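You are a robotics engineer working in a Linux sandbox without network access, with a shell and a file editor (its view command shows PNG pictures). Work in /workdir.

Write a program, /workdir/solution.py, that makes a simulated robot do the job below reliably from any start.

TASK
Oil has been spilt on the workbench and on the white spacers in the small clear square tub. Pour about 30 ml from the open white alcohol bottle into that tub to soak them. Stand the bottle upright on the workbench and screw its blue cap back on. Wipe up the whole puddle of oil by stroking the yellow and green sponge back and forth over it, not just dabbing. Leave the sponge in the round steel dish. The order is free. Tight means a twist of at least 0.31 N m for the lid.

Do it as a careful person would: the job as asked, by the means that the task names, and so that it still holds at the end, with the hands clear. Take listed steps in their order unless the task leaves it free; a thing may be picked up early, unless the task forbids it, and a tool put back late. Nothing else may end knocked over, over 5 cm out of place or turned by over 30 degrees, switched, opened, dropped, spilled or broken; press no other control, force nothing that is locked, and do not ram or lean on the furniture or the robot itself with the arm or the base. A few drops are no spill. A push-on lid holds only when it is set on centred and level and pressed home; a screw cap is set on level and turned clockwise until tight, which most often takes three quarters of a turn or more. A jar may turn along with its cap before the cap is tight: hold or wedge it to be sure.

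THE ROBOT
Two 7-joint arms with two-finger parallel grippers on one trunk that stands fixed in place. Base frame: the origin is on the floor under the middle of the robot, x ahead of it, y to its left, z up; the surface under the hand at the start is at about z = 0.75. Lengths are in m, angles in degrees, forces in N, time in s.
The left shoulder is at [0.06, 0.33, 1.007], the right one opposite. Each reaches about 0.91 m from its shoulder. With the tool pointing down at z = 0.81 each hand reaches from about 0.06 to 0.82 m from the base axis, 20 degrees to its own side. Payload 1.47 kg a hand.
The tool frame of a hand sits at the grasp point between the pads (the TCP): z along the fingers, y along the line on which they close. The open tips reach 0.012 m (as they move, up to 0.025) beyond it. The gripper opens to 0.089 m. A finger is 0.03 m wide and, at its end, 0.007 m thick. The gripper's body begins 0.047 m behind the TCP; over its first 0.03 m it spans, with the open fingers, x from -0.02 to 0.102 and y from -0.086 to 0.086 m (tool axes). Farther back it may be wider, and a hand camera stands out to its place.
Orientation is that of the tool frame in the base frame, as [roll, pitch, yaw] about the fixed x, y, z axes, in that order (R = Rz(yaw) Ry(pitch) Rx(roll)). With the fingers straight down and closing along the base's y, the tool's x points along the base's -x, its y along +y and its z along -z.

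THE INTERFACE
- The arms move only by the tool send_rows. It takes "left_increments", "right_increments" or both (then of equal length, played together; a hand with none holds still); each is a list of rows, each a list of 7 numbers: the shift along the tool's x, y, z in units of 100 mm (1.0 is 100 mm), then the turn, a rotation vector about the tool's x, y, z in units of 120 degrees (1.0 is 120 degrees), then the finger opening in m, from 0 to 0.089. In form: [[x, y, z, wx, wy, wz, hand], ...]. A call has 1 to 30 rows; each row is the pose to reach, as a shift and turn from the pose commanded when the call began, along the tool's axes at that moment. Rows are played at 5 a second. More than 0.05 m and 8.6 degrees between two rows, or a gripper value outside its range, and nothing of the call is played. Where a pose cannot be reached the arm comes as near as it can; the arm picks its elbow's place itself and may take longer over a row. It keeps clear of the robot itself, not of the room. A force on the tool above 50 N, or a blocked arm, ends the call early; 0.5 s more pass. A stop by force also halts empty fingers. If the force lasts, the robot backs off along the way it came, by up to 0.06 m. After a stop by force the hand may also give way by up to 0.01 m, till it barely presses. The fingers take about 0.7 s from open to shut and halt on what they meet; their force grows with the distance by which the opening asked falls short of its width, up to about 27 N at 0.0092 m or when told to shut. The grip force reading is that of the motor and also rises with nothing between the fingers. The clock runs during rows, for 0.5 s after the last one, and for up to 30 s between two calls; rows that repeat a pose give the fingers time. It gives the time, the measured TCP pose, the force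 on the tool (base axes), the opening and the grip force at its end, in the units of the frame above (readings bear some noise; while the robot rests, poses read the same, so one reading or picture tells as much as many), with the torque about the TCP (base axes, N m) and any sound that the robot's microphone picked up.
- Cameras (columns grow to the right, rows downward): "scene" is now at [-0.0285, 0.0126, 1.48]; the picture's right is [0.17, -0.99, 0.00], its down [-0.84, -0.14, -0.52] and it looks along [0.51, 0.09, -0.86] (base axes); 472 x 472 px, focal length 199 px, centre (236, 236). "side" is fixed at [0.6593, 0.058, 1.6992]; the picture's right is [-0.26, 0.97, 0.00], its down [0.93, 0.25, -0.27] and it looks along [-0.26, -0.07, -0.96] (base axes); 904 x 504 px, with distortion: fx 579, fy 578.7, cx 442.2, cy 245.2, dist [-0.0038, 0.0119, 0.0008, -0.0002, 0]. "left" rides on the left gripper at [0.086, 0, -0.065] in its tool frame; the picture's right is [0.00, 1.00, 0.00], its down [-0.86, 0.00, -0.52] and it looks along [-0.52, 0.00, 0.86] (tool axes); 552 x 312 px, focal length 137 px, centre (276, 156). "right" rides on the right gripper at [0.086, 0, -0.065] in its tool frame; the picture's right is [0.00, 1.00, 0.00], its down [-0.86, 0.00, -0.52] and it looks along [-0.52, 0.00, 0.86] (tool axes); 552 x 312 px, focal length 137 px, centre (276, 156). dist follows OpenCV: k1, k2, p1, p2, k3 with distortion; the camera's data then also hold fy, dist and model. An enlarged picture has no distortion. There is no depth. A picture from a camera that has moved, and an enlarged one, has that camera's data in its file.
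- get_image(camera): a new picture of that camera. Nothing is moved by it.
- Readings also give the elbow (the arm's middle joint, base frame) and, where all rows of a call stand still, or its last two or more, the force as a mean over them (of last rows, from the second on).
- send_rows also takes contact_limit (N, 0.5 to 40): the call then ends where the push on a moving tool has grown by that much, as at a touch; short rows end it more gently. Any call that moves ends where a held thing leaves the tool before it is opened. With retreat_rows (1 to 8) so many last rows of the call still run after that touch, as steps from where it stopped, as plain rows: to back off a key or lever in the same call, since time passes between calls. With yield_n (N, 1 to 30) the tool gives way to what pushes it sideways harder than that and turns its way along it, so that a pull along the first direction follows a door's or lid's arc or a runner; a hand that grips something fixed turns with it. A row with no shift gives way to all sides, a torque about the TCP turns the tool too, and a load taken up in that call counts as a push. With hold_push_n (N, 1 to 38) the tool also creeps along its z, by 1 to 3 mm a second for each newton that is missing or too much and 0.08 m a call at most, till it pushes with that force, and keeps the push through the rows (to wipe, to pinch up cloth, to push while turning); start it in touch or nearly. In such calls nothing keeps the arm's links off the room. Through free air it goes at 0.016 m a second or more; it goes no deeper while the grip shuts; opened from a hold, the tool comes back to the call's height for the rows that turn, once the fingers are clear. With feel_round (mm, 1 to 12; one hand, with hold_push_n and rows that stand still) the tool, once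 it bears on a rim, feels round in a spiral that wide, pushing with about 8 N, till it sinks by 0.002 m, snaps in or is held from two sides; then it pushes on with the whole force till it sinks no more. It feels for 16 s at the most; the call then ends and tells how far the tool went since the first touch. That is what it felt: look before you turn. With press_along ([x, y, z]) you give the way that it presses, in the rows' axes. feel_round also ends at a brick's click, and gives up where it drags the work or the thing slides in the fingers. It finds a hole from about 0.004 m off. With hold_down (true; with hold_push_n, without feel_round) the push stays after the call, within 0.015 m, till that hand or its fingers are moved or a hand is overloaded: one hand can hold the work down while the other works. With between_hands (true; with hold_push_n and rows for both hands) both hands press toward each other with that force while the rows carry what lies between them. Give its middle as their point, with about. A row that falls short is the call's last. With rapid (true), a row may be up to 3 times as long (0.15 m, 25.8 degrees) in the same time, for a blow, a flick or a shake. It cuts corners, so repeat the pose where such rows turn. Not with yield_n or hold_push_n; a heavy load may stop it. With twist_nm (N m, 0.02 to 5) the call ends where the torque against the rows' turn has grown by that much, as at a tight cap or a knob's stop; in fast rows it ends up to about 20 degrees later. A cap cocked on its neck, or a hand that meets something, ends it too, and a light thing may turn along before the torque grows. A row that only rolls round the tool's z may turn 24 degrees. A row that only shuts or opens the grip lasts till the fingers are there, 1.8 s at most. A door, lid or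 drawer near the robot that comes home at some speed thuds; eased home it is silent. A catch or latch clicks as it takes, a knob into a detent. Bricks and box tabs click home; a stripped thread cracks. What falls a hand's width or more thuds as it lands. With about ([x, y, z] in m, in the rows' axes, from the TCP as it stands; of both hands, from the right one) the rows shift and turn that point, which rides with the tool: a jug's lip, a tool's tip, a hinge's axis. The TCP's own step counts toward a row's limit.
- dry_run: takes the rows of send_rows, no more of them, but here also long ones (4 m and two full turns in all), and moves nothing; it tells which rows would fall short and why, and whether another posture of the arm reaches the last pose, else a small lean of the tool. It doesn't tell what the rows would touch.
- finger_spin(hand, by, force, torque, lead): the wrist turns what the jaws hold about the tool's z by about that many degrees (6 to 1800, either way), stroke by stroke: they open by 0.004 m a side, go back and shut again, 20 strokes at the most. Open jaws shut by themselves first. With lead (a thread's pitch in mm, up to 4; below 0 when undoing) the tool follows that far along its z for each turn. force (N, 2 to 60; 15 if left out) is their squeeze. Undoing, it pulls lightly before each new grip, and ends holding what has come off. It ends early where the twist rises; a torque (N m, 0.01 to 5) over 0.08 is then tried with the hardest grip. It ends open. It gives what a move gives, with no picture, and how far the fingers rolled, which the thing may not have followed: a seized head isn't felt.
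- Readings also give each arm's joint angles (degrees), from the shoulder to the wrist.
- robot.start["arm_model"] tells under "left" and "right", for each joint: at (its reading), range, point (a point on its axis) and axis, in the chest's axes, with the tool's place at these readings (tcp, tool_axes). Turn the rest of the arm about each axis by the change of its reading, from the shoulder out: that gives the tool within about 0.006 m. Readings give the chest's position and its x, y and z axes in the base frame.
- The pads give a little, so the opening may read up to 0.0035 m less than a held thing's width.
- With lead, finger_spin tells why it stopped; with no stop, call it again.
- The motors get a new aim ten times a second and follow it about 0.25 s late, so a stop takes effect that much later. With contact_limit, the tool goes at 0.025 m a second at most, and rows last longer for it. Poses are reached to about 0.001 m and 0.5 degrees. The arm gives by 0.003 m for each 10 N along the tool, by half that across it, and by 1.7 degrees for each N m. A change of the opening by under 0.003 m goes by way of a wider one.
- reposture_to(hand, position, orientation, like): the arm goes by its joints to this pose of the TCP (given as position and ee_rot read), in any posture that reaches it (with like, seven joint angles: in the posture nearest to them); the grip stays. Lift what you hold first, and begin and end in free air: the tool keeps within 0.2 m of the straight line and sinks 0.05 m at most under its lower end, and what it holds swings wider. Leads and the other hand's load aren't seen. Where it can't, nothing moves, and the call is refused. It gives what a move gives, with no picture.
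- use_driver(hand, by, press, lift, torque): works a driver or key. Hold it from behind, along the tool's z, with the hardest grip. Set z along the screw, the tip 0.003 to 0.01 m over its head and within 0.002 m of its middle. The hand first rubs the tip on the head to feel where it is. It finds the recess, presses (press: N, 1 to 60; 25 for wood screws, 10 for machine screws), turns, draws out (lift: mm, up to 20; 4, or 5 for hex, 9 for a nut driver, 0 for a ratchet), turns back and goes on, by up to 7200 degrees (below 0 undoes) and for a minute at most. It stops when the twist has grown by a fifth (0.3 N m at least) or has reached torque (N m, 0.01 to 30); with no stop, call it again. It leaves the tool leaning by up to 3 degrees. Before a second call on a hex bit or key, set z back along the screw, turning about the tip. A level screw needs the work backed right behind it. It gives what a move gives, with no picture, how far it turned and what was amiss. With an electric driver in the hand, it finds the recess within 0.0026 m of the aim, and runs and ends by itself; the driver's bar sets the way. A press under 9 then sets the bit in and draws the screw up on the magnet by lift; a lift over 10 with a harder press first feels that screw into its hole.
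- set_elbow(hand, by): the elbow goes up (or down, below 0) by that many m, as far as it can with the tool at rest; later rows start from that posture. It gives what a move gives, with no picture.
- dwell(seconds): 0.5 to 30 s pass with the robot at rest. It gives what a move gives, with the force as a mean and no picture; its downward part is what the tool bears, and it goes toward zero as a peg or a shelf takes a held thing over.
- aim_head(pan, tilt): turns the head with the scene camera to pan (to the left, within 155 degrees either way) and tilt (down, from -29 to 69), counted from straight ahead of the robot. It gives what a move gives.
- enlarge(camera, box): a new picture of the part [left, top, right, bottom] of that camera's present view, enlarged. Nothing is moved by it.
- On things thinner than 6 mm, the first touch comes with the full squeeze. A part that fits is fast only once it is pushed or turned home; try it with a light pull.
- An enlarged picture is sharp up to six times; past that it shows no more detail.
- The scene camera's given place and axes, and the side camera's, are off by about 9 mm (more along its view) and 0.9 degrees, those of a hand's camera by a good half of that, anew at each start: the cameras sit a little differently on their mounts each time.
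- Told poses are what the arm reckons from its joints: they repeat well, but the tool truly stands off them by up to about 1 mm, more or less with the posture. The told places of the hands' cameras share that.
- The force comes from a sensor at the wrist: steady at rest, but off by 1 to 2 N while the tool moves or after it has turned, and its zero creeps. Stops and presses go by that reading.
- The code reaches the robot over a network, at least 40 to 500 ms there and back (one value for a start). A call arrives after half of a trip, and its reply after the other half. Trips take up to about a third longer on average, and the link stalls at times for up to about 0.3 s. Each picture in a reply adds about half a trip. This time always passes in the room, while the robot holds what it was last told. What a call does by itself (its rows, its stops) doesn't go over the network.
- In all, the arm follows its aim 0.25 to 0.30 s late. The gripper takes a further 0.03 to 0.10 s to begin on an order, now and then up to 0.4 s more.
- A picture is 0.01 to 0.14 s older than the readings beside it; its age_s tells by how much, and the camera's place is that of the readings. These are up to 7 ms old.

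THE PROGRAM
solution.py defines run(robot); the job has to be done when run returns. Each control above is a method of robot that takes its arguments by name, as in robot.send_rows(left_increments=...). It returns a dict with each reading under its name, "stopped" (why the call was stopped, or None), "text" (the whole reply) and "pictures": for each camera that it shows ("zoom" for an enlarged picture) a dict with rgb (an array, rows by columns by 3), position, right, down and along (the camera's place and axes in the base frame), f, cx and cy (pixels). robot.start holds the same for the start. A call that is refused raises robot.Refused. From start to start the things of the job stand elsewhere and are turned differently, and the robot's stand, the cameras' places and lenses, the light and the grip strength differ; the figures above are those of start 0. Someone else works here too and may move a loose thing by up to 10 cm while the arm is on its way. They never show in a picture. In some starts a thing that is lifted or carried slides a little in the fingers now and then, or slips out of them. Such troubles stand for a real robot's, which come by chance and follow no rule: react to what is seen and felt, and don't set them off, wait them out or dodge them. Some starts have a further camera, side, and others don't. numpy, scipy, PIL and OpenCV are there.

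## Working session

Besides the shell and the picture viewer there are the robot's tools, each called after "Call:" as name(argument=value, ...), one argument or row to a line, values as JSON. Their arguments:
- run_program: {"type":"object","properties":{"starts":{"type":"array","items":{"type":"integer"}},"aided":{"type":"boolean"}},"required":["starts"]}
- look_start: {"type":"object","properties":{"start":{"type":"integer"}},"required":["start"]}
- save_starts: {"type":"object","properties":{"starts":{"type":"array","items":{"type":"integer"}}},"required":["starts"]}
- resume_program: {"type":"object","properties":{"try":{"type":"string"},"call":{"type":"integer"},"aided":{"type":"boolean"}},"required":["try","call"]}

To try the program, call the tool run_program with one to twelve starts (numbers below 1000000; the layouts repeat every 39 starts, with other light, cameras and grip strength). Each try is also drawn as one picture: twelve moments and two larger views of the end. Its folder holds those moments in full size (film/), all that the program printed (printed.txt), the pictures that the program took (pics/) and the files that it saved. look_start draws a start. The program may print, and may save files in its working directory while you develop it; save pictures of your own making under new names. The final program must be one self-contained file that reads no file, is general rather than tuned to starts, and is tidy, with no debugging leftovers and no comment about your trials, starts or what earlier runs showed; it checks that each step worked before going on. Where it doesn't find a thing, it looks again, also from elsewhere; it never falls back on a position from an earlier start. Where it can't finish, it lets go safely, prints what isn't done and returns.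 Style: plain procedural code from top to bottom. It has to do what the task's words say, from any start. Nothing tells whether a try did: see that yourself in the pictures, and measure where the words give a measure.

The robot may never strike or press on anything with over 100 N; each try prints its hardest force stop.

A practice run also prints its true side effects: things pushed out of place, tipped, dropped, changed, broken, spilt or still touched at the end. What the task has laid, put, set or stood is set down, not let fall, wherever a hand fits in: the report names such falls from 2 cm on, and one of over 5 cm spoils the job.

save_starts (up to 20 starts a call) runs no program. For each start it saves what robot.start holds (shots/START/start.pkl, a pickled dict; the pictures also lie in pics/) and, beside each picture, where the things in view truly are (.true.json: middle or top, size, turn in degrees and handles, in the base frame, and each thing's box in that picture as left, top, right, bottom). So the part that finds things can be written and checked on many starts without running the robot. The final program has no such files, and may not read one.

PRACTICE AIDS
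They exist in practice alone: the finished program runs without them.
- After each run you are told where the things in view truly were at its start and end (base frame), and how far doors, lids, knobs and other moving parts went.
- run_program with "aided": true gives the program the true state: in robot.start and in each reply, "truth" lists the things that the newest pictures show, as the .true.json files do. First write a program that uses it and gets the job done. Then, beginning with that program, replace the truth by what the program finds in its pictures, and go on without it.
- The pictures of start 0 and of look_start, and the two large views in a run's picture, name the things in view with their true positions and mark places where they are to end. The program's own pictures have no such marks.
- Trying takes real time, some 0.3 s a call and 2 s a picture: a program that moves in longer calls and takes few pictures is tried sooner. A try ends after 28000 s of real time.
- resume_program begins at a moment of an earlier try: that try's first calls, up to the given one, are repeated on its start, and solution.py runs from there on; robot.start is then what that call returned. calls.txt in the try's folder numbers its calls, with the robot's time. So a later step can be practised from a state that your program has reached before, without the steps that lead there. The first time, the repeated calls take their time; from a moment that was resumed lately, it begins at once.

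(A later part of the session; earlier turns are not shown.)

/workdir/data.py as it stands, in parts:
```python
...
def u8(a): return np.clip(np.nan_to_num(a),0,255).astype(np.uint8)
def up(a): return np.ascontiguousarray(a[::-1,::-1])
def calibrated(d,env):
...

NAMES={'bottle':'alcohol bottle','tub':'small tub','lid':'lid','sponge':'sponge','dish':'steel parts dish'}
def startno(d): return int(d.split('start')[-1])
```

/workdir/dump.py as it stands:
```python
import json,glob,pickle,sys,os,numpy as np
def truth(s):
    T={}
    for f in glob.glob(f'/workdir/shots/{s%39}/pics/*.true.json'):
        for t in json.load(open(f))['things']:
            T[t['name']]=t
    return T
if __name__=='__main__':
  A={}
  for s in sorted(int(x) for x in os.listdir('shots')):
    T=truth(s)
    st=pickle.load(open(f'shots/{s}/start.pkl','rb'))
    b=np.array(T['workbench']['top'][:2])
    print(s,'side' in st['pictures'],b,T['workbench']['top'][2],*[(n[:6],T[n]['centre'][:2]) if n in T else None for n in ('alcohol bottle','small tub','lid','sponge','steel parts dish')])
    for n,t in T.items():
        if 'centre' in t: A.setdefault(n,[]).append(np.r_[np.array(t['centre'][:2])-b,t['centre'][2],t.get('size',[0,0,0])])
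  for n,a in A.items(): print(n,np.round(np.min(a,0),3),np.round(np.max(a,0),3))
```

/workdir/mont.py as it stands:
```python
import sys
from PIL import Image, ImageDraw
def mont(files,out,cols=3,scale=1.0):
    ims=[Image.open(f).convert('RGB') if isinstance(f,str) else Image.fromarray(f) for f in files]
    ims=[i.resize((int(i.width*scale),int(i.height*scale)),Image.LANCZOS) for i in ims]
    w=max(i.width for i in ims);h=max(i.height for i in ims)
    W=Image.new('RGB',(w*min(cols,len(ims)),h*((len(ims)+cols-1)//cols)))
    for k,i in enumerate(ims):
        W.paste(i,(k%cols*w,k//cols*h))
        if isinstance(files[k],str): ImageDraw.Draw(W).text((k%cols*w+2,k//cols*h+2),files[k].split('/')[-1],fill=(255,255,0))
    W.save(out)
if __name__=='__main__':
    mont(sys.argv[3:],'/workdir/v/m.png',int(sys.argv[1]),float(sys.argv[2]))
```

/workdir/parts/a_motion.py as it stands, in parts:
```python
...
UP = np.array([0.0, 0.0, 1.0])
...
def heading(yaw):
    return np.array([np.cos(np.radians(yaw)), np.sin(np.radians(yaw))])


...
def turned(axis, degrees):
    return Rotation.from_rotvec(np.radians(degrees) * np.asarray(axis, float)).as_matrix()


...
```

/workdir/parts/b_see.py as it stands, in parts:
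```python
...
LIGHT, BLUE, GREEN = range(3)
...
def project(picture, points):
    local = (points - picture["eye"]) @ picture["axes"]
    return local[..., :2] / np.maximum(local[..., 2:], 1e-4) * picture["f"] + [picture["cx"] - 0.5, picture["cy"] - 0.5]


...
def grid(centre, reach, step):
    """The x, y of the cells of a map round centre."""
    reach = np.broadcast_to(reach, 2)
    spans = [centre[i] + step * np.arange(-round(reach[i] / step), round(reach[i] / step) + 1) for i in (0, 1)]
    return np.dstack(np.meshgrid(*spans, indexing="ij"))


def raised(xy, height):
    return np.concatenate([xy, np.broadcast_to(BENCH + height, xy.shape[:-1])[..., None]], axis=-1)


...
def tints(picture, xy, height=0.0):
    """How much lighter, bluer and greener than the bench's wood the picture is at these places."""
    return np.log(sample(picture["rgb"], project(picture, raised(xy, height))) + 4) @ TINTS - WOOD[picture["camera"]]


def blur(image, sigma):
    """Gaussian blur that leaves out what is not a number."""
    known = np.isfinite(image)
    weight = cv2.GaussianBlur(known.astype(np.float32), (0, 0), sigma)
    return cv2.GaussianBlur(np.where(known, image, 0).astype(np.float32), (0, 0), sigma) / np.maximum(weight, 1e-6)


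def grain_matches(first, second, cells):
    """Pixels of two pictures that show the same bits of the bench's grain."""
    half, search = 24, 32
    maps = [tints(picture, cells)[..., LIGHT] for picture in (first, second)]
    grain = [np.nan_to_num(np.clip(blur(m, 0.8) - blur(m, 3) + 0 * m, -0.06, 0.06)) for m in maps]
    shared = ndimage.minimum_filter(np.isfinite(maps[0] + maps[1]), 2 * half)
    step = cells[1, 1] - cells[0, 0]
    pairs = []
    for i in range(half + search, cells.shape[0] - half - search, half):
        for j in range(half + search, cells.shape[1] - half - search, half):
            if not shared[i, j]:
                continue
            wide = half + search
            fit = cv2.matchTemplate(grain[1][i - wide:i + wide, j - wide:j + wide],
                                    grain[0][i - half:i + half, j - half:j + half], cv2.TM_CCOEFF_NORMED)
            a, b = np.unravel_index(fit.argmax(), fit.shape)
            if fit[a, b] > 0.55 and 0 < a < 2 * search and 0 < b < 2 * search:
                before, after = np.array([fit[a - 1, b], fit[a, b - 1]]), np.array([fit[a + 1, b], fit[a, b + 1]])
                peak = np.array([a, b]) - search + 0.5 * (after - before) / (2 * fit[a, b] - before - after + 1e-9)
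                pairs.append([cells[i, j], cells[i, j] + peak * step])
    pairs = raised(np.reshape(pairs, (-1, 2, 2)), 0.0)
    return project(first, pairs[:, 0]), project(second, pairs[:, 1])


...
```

```bash
cd /workdir && sed -i 's/grain = \[np.nan_to_num(np.clip(blur(m, 0.8) - blur(m, 3) + 0 \* m, -0.06, 0.06)) for m in maps\]/grain = [np.clip(blur(m, 0.8) - blur(m, 3), -0.06, 0.06) * np.isfinite(m) for m in maps]/' parts/b_see.py && time python3 t3.py
```

```text
runs/012_start0 (np.int64(1983), 2610, np.float64(0.5021680563264824))
miss runs/012_start0 2 tub
miss runs/012_start0 3 tub
runs/012_start1 (np.int64(2113), 2787, np.float64(0.4183870901305457))
miss runs/012_start1 2 tub
miss runs/012_start1 3 tub
runs/012_start11 (np.int64(2432), 3048, np.float64(0.4928736953548205))
miss runs/012_start11 0 bottle
miss runs/012_start11 0 tub
miss runs/012_start11 2 tub
runs/012_start12 (np.int64(2147), 2824, np.float64(0.48423256615153476))
miss runs/012_start12 2 tub
runs/012_start2 (np.int64(2063), 2729, np.float64(0.47705534848240105))
miss runs/012_start2 2 tub
runs/012_start20 (np.int64(2299), 2979, np.float64(0.5206556889871793))
miss runs/012_start20 2 tub
runs/012_start26 (np.int64(1789), 2323, np.float64(0.4633304830209641))
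miss runs/012_start26 2 tub
runs/012_start32 (np.int64(2466), 2943, np.float64(0.43429049737498093))
miss runs/012_start32 2 tub
runs/012_start34 (np.int64(2374), 3023, np.float64(0.31411342931309993))
miss runs/012_start34 0 tub
miss runs/012_start34 2 tub
runs/012_start4 (np.int64(2328), 2915, np.float64(0.40645414552318254))
miss runs/012_start4 0 tub
miss runs/012_start4 2 tub
runs/012_start6 (np.int64(1929), 2559, np.float64(0.43327252311946823))
miss runs/012_start6 2 tub
miss runs/012_start6 3 tub
runs/012_start9 (np.int64(1822), 2431, np.float64(0.463962462065807))
miss runs/012_start9 2 tub
bottle 26
[[ 0.71 -2.   -1.   -0.44  0.08  0.02  0.25  0.29  0.07  0.03]
 [ 0.73 -1.   -0.5  -0.32  0.1   0.02  0.36  0.34  0.1   0.03]
 [ 0.8   1.    0.   -0.11  0.12  0.03  0.48  0.42  0.11  0.04]
 [ 0.83  2.    1.   -0.01  0.14  0.04  0.69  0.64  0.13  0.04]
 [ 0.84  2.    2.    0.2   0.18  0.04  0.82  0.68  0.16  0.04]]
[[   9.      0.      0.91 -132.    101.      0.37    0.8     0.02    0.14    0.09    0.03   -0.  ]
 [   6.      1.      0.9  -149.    -36.     -0.04    1.14    0.07    0.08   -0.24   -0.04   -0.01]
 [   2.      0.      0.9   -87.   -230.      0.3     0.76    0.03    0.19    0.03    0.05   -0.  ]
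 [  12.      1.      0.9    48.   -160.      0.01    1.16    0.08    0.05   -0.19   -0.03   -0.  ]
 [   1.      1.      0.89  -91.   -343.      0.02    1.17    0.09    0.06   -0.25   -0.03   -0.  ]]
tub 8
[[ 0.42 -4.   -0.    0.17  0.09 -0.   -0.16 -0.07 -0.01  0.37]
 [ 0.43 -4.    0.7   0.18  0.09 -0.   -0.14 -0.06 -0.01  0.41]
 [ 0.51 -2.    1.5   0.23  0.1   0.   -0.06 -0.04 -0.    0.47]
 [ 0.58 -1.    3.    0.3   0.11  0.    0.04  0.01  0.    0.49]
 [ 0.66 -1.    3.    0.31  0.12  0.    0.07  0.01  0.    0.5 ]]
[[  11.      0.      0.76  268.    -82.      0.21   -0.5    -0.03   -0.07    0.01   -0.01    0.34]
 [  20.      0.      0.74  137.   -151.      0.25   -0.56   -0.03   -0.01   -0.01   -0.      0.36]
 [  11.      0.      0.74  299.    -83.     -0.01   -0.41   -0.04   -0.      0.06   -0.      0.58]
 [   1.      0.      0.74  184.     39.      0.3    -0.45   -0.05   -0.03    0.02   -0.      0.35]
 [   4.      0.      0.73  211.   -163.      0.25   -0.53   -0.03   -0.03    0.     -0.      0.35]]
lid 26
[[ 0.85 -0.   -1.   -0.04  0.43 -0.01 -0.3  -0.04 -0.01]
 [ 0.87 -0.   -1.    0.04  0.5  -0.01 -0.23 -0.02 -0.01]
 [ 0.88  1.   -0.    0.35  0.61  0.    0.07  0.03 -0.  ]
 [ 0.91  2.    0.5   0.44  1.15  0.08  0.13  0.05  0.  ]
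 [ 0.91  2.    1.    0.49  1.17  0.1   0.15  0.07  0.01]]
[[   1.      0.      0.93  140.    277.     -0.4     0.18    0.02    0.6     0.11    0.04]
 [   9.      0.      0.9   195.   -146.     -0.1     0.11    0.04    0.21    0.03   -0.  ]
 [   6.      1.      0.89  218.     50.     -0.22    0.12    0.03   -0.49    0.15    0.01]
 [  26.      0.      0.88  -58.     89.     -0.45    0.13    0.04    0.38    0.16    0.02]
 [  12.      0.      0.86  -64.     11.     -0.43    0.12    0.04   -0.      0.11    0.01]]
sponge 23
[[ 0.64 -2.   -1.   -0.37  0.22  0.33 -0.27 -0.07 -0.01]
 [ 0.75 -1.8  -1.   -0.3   0.24  0.34 -0.18 -0.03 -0.  ]
 [ 0.79 -0.    0.   -0.22  0.28  0.37 -0.09  0.    0.  ]
 [ 0.81  1.8   1.8  -0.14  0.3   0.41 -0.02  0.04  0.01]
 [ 0.84  3.    2.   -0.1   0.3   0.42 -0.    0.04  0.02]]
[[ 11.     0.     0.86 224.   586.     0.18  -0.48  -0.03  -0.05   0.06  -0.  ]
 [ 32.     0.     0.85 237.   689.     0.23  -0.45  -0.03  -0.02   0.06  -0.  ]
 [  4.     0.     0.83 235.   669.     0.23  -0.5   -0.04  -0.02   0.05   0.  ]
 [ 20.     0.     0.77 234.   649.     0.2   -0.57  -0.04  -0.02   0.02  -0.  ]
 [  1.     0.     0.77 220.   627.     0.26  -0.45  -0.05  -0.03   0.05  -0.  ]]
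dish 27
[[ 0.58 -5.   -4.   -0.08  0.06  0.02 -0.27 -0.04 -0.01]
 [ 0.6  -4.   -2.    0.06  0.07  0.02 -0.13 -0.03 -0.  ]
 [ 0.64 -2.    0.    0.31  0.1   0.03 -0.05 -0.   -0.  ]
 [ 0.71 -0.    2.    0.8   0.15  0.03  0.05  0.02  0.  ]
 [ 0.75  1.    3.    0.84  0.16  0.04  0.08  0.03  0.  ]]
[[ 11.     3.     0.5  -28.     2.     0.81   0.16   0.02   0.05   0.04   0.01]
 [ 11.     4.     0.49 -28.     1.     0.81   0.16   0.02   0.04   0.04   0.01]
 [  4.     4.     0.47 -28.     4.     0.78   0.13   0.03  -0.08   0.03   0.01]
 [ 11.     1.     0.47  -9.    -9.     0.11   0.1    0.03  -0.09  -0.01  -0.  ]
 [  4.     3.     0.46 -28.     4.     0.79   0.13   0.03  -0.08   0.03   0.01]]
real	6m4.802s
user	6m6.113s
sys	0m18.548s
```

```bash
cd /workdir && cat > t4.py <<'E'
from data import *
import time,sys,warnings; warnings.simplefilter('ignore')
exec(''.join(open(f'parts/{p}.py').read() for p in ('a_motion','b_see','c_find')))
A={};ex=[]
for d in sorted(glob.glob('runs/012_*')):
    V=calibrated(d,globals()); T=truth(startno(d))
    for n,hs in (('tub',(0.042,0.016,0.002)),('dish',(0.029,0.025,0.003))):
        t=T[NAMES[n]]; c=np.array(t['centre'][:2]); g=grid((0,0),0.065,0.0005)@turned(UP,t['yaw'])[:2,:2].T+c
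        for h in hs:
            for k,v in enumerate(V):
                x=tints(v,g,h)
                if np.isfinite(x).all():
                    A.setdefault((n,h),[]).append(x)
                    if n=='tub' and h==0.042 and k in(4,6) and startno(d) in (11,34,4): ex.append(x)
ims=[u8(100+250*np.mean(a,0)[...,0]) for a in A.values()]+[u8(100+250*x[...,0]) for x in ex]+[u8(100+600*blur(x,1.5)[...,1]) for x in ex]
mont(ims,'v/m.png',6)
E
python3 t4.py
```

```text
(no output)
```

View /workdir/v/m.png

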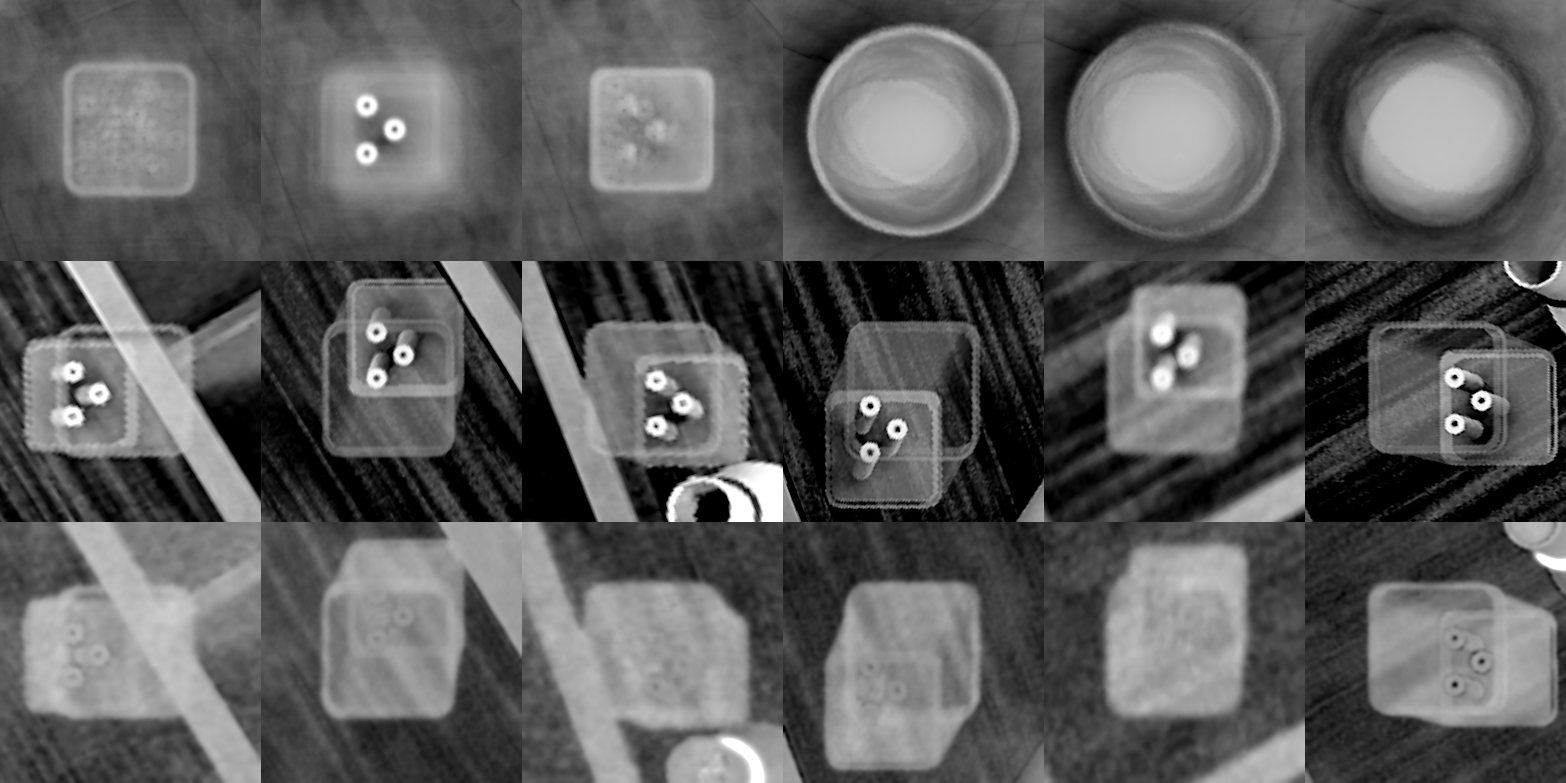

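```bash
cd /workdir && python3 - <<'E'
s=open('parts/b_see.py').read()
s=s.replace("- half - search, half):","- half - search, 2 * half):")
open('parts/b_see.py','w').write(s)
E
cat > parts/c_find.py <<'E'


# ---------------------------------------------------------------- finding things

# Each thing's outlines, the top one first: height, half length, half width, corner radius.
OUTLINES = {"cap": [(0.016, 0.0147, 0.0147, 0.0147)],
            "bottle": [(0.148, 0.011, 0.011, 0.011)],
            "tub": [(0.041, 0.033, 0.033, 0.009), (0.001, 0.031, 0.031, 0.006)],
            "sponge": [(0.032, 0.0465, 0.0315, 0.006)],
            "dish": [(0.029, 0.0525, 0.0525, 0.0525)]}
SYMMETRY = {"cap": 1, "bottle": 1, "tub": 90, "sponge": 180, "dish": 1}


def outside(outline, offsets, yaw):
    """How far points at these offsets from a thing's middle lie outside its outline."""
    _, length, width, corner = outline
    over = np.abs(offsets @ turned(UP, yaw)[:2, :2]) - [length - corner, width - corner]
    return np.linalg.norm(np.maximum(over, 0), axis=-1) + np.minimum(over.max(axis=-1), 0) - corner


def edge_directions(image, faint):
    """Each edge's direction as a complex number of twice its angle, near unit length where the edge is clear."""
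    slope = cv2.Sobel(image, -1, 0, 1) / 8 + 1j * cv2.Sobel(image, -1, 1, 0) / 8
    slope = np.nan_to_num(slope).reshape(image.shape[:2] + (-1,))
    return (slope ** 2).sum(axis=2) / ((np.abs(slope) ** 2).sum(axis=2) + faint ** 2)


def outline_places(name, picture, cells, yaws):
    """Places (fit, xy, yaw) where the picture's edges run along the thing's outlines, the best first."""
    step = cells[1, 0, 0] - cells[0, 0, 0]
    fits = np.zeros((len(yaws),) + cells.shape[:2], np.float32)
    for outline in OUTLINES[name]:
        view = cv2.GaussianBlur(tints(picture, cells, outline[0]) * [1, 2, 2], (0, 0), 0.8)
        edges = edge_directions(view, 25 * step).astype(np.complex64)
        offsets = grid((0, 0), np.hypot(outline[1], outline[2]) + 0.004, step)
        for fit, yaw in zip(fits, yaws):
            distance = outside(outline, offsets, yaw)
            weight = np.exp(-0.5 * (distance / 0.001) ** 2)
            wanted = edge_directions(distance, 1e-6) * weight / weight.sum() / len(OUTLINES[name])
            for part in (np.real, np.imag):
                fit += cv2.filter2D(part(edges), -1, part(wanted), borderType=cv2.BORDER_CONSTANT)
    fit, best = fits.max(axis=0), fits.argmax(axis=0)
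    peaks = np.argwhere((fit == ndimage.maximum_filter(fit, 9)) & (fit > 0.3))
    return sorted(((fit[i, j], cells[i, j], yaws[best[i, j]]) for i, j in peaks), key=lambda place: -place[0])


def ring(xy, radius):
    return xy + radius * heading(np.arange(0, 360, 10)).T


def looks_right(name, picture, xy, yaw):
    """Whether the colours at a place are those of the thing."""
    outline = OUTLINES[name][0]
    cells = grid(xy, outline[1] + 0.025, 0.0015)
    distance = outside(outline, cells - xy, yaw)
    inner = np.nanmedian(tints(picture, cells[distance < -0.002], outline[0]), axis=0)
    outer = np.nanmedian(tints(picture, cells[abs(distance - 0.018) < 0.006], outline[0]), axis=0)
    grey = 0.01 < inner[BLUE] < 0.26 and abs(inner[GREEN]) < 0.08
    if name == "cap":
        return inner[BLUE] > 0.28 and inner[BLUE] > outer[BLUE] + 0.2 and inner[GREEN] < 0.2
    if name == "sponge":
        return inner[GREEN] > 0.2 and outer[GREEN] < 0.1
    if name == "bottle":
        collar = np.max([tints(picture, ring(xy, 0.0135), h)[:, BLUE] for h in np.arange(0.127, 0.139, 0.002)], axis=0)
        shoulder = np.nanmedian(tints(picture, ring(xy, 0.021), 0.11), axis=0)
        return grey and np.nanpercentile(collar, 70) > shoulder[BLUE] + 0.1 and shoulder[LIGHT] > 0
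    if name == "tub":
        floor = tints(picture, cells[distance < -0.008], 0.016)[:, LIGHT]
        spacers = np.nanpercentile(floor, 96) - np.nanmedian(floor)
        return grey and inner[BLUE] > outer[BLUE] + 0.03 and spacers > 0.15
    return grey


def spot(name, picture, centre, reach):
    """The place (fit, xy, yaw) of the thing in a picture, within reach of centre, or None."""
    for _, xy, yaw in outline_places(name, picture, grid(centre, reach + 0.05, 0.001), np.arange(0, SYMMETRY[name], 5))[:30]:
        if looks_right(name, picture, xy, yaw):
            yaws = yaw + np.arange(-3, 4) if SYMMETRY[name] > 1 else [0]
            for place in outline_places(name, picture, grid(xy, 0.07, 0.0004), yaws):
                if np.linalg.norm(place[1] - xy) < 0.004:
                    return place
    return None
E
cat > t3.py <<'E'
from data import *
import time,sys,warnings; warnings.simplefilter('ignore')
exec(''.join(open(f'parts/{p}.py').read() for p in ('a_motion','b_see','c_find')))
np.set_printoptions(precision=2); cv2.setNumThreads(1)
def one(d):
    R=[]
    V=calibrated(d,globals()); T=truth(startno(d))
    for k,v in enumerate(V[4:]):
        for n in NAMES:
            c=(0.57,(0.24,-0.24,0.36,0.03,-0.3)[k]); t=np.array(T[NAMES[n]]['centre'][:2])
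            P=spot(n,v,c,0.25); o=OUTLINES[n][0]
            px=project(v,raised(ring(t,o[1]*1.2),o[0])); vis=(px>0).all() and (px<v['rgb'].shape[1::-1]).all() and abs(t-c).max()<0.25
            if P is None:
                if vis: print('miss',d,k,n)
            elif np.linalg.norm(P[1]-t)>0.006: print('false',d,k,n,vis,round(P[0],2),P[1]-t,P[1]-T['workbench']['top'][:2])
            else: R.append((n,np.r_[k,vis,P[0],(P[1]-t)*1000,(P[2]-T[NAMES[n]].get('yaw',0)+45)%90-45 if n=='tub' else 0]))
    return R
from multiprocessing import Pool
R=sum(Pool(2).map(one,sorted(glob.glob('runs/012_*'))),[])
for n in NAMES:
    a=np.array([x for m,x in R if m==n])
    for nm,sel in (('hand',(a[:,0]<2)&(a[:,1]>0)),('scene',(a[:,0]>=2)&(a[:,1]>0))):
        print(n,nm,sel.sum(),*np.percentile(a[sel,2:],[0,50,100],axis=0).T)
E
sed -i "s/'lid':'lid'/'cap':'lid'/" data.py; rm runs/012_*/mount.pkl; time python3 t3.py
```

```text
runs/012_start11 (np.int64(594), 749, np.float64(0.53926103756587))
false runs/012_start11 0 bottle True 0.35 [ 0.3  -0.12] [-0.02  0.13]
false runs/012_start11 1 bottle False 0.4 [ 0.3  -0.31] [-0.03 -0.06]
false runs/012_start11 1 tub False 0.33 [ 0.37 -0.53] [ 0.03 -0.03]
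false runs/012_start11 4 bottle False 0.42 [ 0.19 -0.22] [-0.13  0.03]
false runs/012_start11 4 cap False 0.46 [ 0.27 -0.51] [-0.04 -0.32]
runs/012_start12 (np.int64(523), 665, np.float64(0.41299078001009176))
false runs/012_start12 0 dish False 0.35 [-0.27  0.52] [-0.45  0.35]
false runs/012_start12 3 tub False 0.38 [ 0.2  -0.02] [-0.01  0.52]
false runs/012_start12 4 tub False 0.36 [ 0.19 -0.69] [-0.02 -0.15]
false runs/012_start12 4 cap False 0.51 [ 0.29 -0.37] [-0.02 -0.18]
runs/012_start2 (np.int64(497), 637, np.float64(0.4042305959025925))
false runs/012_start2 0 dish False 0.46 [-0.29  0.23] [-0.44  0.2 ]
false runs/012_start2 1 cap False 0.33 [ 0.26 -0.5 ] [-0.05 -0.31]
false runs/012_start2 3 sponge False 0.65 [0.28 0.05] [-0.04 -0.15]
false runs/012_start2 4 tub False 0.32 [ 0.24 -0.81] [ 0.01 -0.24]
false runs/012_start2 4 cap False 0.51 [ 0.27 -0.51] [-0.04 -0.32]
false runs/012_start2 4 dish False 0.4 [ 0.12 -0.12] [-0.03 -0.15]
runs/012_start20 (np.int64(549), 718, np.float64(0.4888389549507146))
false runs/012_start20 1 cap False 0.38 [ 0.26 -0.52] [-0.05 -0.33]
false runs/012_start20 2 dish False 0.3 [0.05 0.67] [-0.22  0.58]
false runs/012_start20 3 sponge False 0.45 [0.25 0.08] [-0.04 -0.15]
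false runs/012_start20 4 cap False 0.49 [ 0.29 -0.37] [-0.02 -0.18]
runs/012_start6 (np.int64(468), 609, np.float64(0.35188456616599967))
false runs/012_start6 0 bottle False 0.35 [-0.01  0.23] [-0.14  0.38]
false runs/012_start6 0 dish False 0.39 [-0.16  0.4 ] [-0.45  0.35]
false runs/012_start6 4 cap False 0.45 [ 0.28 -0.37] [-0.03 -0.18]
runs/012_start9 (np.int64(453), 591, np.float64(0.42599004305249716))
false runs/012_start9 0 dish False 0.5 [-0.25  0.29] [-0.45  0.2 ]
false runs/012_start9 1 cap False 0.33 [ 0.25 -0.5 ] [-0.06 -0.31]
false runs/012_start9 4 tub False 0.33 [ 0.31 -0.62] [ 0.01 -0.24]
false runs/012_start9 4 cap False 0.5 [ 0.28 -0.37] [-0.03 -0.18]
runs/012_start0 (np.int64(482), 633, np.float64(0.46446089235951654))
false runs/012_start0 0 dish False 0.42 [-0.3   0.24] [-0.45  0.25]
false runs/012_start0 1 tub False 0.34 [ 0.07 -0.35] [-0.15 -0.01]
false runs/012_start0 1 cap False 0.36 [ 0.25 -0.5 ] [-0.06 -0.31]
false runs/012_start0 4 cap False 0.48 [ 0.26 -0.51] [-0.05 -0.32]
runs/012_start1 (np.int64(538), 685, np.float64(0.3584184034576586))
false runs/012_start1 4 tub False 0.32 [ 0.24 -0.53] [-0.02 -0.15]
false runs/012_start1 4 cap False 0.5 [ 0.29 -0.37] [-0.02 -0.18]
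runs/012_start26 (np.int64(458), 594, np.float64(0.4349361280197176))
false runs/012_start26 0 dish False 0.38 [-0.34  0.3 ] [-0.48  0.3 ]
false runs/012_start26 4 bottle False 0.36 [ 0.18 -0.28] [-0.15  0.03]
false runs/012_start26 4 cap False 0.48 [ 0.29 -0.37] [-0.02 -0.18]
runs/012_start32 (np.int64(611), 725, np.float64(0.4429825220751453))
false runs/012_start32 0 bottle False 0.54 [0.01 0.02] [-0.16  0.14]
false runs/012_start32 0 dish False 0.3 [0.14 0.5 ] [0.01 0.43]
false runs/012_start32 1 tub False 0.32 [ 0.05 -0.4 ] [-0.17  0.12]
false runs/012_start32 2 bottle False 0.51 [-0.03  0.17] [-0.2   0.29]
false runs/012_start32 3 tub False 0.32 [ 0.36 -0.1 ] [0.13 0.42]
false runs/012_start32 4 cap False 0.48 [ 0.28 -0.37] [-0.03 -0.18]
false runs/012_start32 4 sponge False 0.66 [0.25 0.12] [-0.04 -0.15]
runs/012_start34 (np.int64(582), 740, np.float64(0.28073008411359845))
false runs/012_start34 1 cap False 0.41 [ 0.26 -0.52] [-0.05 -0.33]
false runs/012_start34 3 sponge False 0.44 [0.25 0.04] [-0.04 -0.15]
false runs/012_start34 4 cap False 0.5 [ 0.27 -0.51] [-0.04 -0.32]
false runs/012_start34 4 dish False 0.36 [ 0.12 -0.27] [-0.03 -0.15]
runs/012_start4 (np.int64(571), 716, np.float64(0.4381658603506981))
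false runs/012_start4 1 bottle False 0.4 [ 0.3  -0.51] [-0.02 -0.06]
false runs/012_start4 3 bottle False 0.4 [ 0.2  -0.42] [-0.13  0.03]
false runs/012_start4 4 bottle False 0.39 [ 0.2  -0.42] [-0.13  0.03]
false runs/012_start4 4 tub False 0.32 [ 0.27 -0.73] [-0.02 -0.15]
false runs/012_start4 4 cap False 0.48 [ 0.26 -0.51] [-0.05 -0.32]
bottle hand 11 [0.73 0.79 0.89] [-1.  -0.4  1.4] [-1.   0.4  2. ] [0. 0. 0.]
bottle scene 15 [0.67 0.76 0.83] [-1.8  1.   1.6] [-0.8  0.4  1.6] [0. 0. 0.]
tub hand 11 [0.45 0.64 0.76] [-0.6  0.   1.4] [-1. -0.  2.] [-1.  0.  1.]
tub scene 14 [0.45 0.52 0.6 ] [0.4 1.4 2.6] [-0.4  0.2  2.6] [-1.  0.  0.]
cap hand 12 [0.86 0.9  0.95] [-0.4  0.4  3.4] [-1.  -0.3  3. ] [0. 0. 0.]
cap scene 14 [0.88 0.9  0.92] [0. 1. 2.] [-0.6  0.   1.4] [0. 0. 0.]
sponge hand 12 [0.76 0.89 0.93] [-1.6 -0.2  2.6] [-1.4 -0.3  1.8] [0. 0. 0.]
sponge scene 11 [0.76 0.81 0.89] [-2.4 -1.   1.8] [-0.4  0.4  2. ] [0. 0. 0.]
dish hand 11 [0.42 0.56 0.71] [-4.  -1.4  0.6] [-1.4 -0.4  2.6] [0. 0. 0.]
dish scene 15 [0.46 0.49 0.59] [-0.8  0.6  3.4] [-1.6 -0.6  1. ] [0. 0. 0.]
real	4m15.684s
user	8m10.520s
sys	0m12.249s
```

```bash
cd /workdir && python3 - <<'E'
s=open('parts/c_find.py').read()
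s=s.replace('''"sponge": 180, "dish": 1}
''','''"sponge": 180, "dish": 1}
LEAST_FIT = {"cap": 0.6, "bottle": 0.56, "tub": 0.38, "sponge": 0.5, "dish": 0.37}
''')
s=s.replace("(fit > 0.3))","(fit > 0.85 * LEAST_FIT[name]))")
s=s.replace("if np.linalg.norm(place[1] - xy) < 0.004:","if place[0] > LEAST_FIT[name] and np.linalg.norm(place[1] - xy) < 0.004:")
s=s.replace('''    inner = np.nanmedian(tints(picture, cells[distance < -0.002], outline[0]), axis=0)
''','''    least, inner = np.nanpercentile(tints(picture, cells[distance < -0.002], outline[0]), [12, 50], axis=0)
''')
s=s.replace("return inner[BLUE] > 0.28 and","return least[BLUE] > 0.28 and").replace("return inner[GREEN] > 0.2 and outer","return least[GREEN] > 0.2 and outer")
s=s.replace('''spacers > 0.15
    return grey
''','''spacers > 0.15
    return grey and inner[LIGHT] > -0.3 and least[BLUE] > -0.03
''')
s+='''

def bench_map(views, cells):
    """The tints of the bench's surface, as most of the pictures see it."""
    return np.nanmedian([tints(view, cells) for view in views], axis=0)


def bare_wood(surface):
    """The cells of the largest stretch of bench on which nothing stands."""
    smooth = blur(surface, 1.5)
    wood = (np.abs(smooth) < [0.5, 0.085, 0.022]).all(axis=2) & np.isfinite(surface[..., 0])
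    labels, _ = ndimage.label(ndimage.binary_opening(ndimage.binary_closing(wood), iterations=4))
    return labels == 1 + np.bincount(labels.ravel(), minlength=2)[1:].argmax()


def oil_patch(surface, bare):
    """The cells of the largest olive patch amid bare wood."""
    smooth = blur(surface, 1.2) - blur(np.where(bare[..., None], surface, np.nan), 20)
    olive = (smooth[..., GREEN] > 0.025) & (smooth[..., GREEN] < 0.15) & (np.abs(smooth[..., BLUE] + 0.1) < 0.15)
    labels, count = ndimage.label(ndimage.binary_closing(ndimage.binary_opening(olive, iterations=2), iterations=5))
    patches = [ndimage.binary_fill_holes(labels == n + 1) for n in range(count)]
    patches = [p for p in patches if bare[ndimage.binary_dilation(p, iterations=8) & ~p].mean() > 0.5]
    return max(patches, key=np.sum, default=np.zeros_like(bare))
'''
open('parts/c_find.py','w').write(s)
E
cat > t5.py <<'E'
from data import *
import time,sys,warnings; warnings.simplefilter('ignore')
exec(''.join(open(f'parts/{p}.py').read() for p in ('a_motion','b_see','c_find')))
ims=[]
for d in sorted(glob.glob('runs/012_*')):
    V=calibrated(d,globals()); T=truth(startno(d)); b=np.array(T['workbench']['top'][:2])
    cells=grid((0.55,0.06),(0.27,0.64),0.002)
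    S=bench_map(V,cells); bare=bare_wood(S); oil=oil_patch(S,bare)
    im=np.repeat(u8(100+120*S[...,:1]),3,2); im[bare]=im[bare]*[0.6,1.0,0.6]; im[oil]=[255,0,0]; ims.append(up(im))
    print(startno(d),oil.sum(),cells[oil].min(0)-b,cells[oil].max(0)-b,'bare',cells[bare].min(0)-b,cells[bare].max(0)-b)
mont(ims,'v/m.png',3,0.8)
E
python3 t5.py
```

```text
0 1550 [-0.312  0.052] [-0.228  0.152] bare [-0.378 -0.478] [-0.002  0.696]
1 1569 [-0.31   0.052] [-0.226  0.152] bare [-0.378 -0.378] [0.048 0.698]
11 1568 [-0.31   0.052] [-0.226  0.154] bare [-0.378 -0.428] [0.098 0.696]
12 1566 [-0.31   0.052] [-0.226  0.152] bare [-0.378 -0.378] [-0.002  0.698]
2 1562 [-0.31   0.052] [-0.224  0.154] bare [-0.38  -0.528] [-0.002  0.7  ]
20 1569 [-0.31   0.052] [-0.224  0.154] bare [-0.378 -0.478] [0.048 0.698]
26 1567 [-0.312  0.052] [-0.226  0.154] bare [-0.38  -0.428] [-0.052  0.698]
32 1515 [-0.31   0.054] [-0.228  0.154] bare [-0.376 -0.378] [0.148 0.698]
34 1555 [-0.31   0.052] [-0.226  0.154] bare [-0.378 -0.478] [0.048 0.7  ]
4 1567 [-0.312  0.052] [-0.226  0.154] bare [-0.378 -0.428] [0.098 0.698]
6 1537 [-0.31   0.054] [-0.228  0.154] bare [-0.38  -0.378] [-0.002  0.698]
9 1571 [-0.312  0.054] [-0.228  0.154] bare [-0.378 -0.528] [-0.002  0.672]
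```

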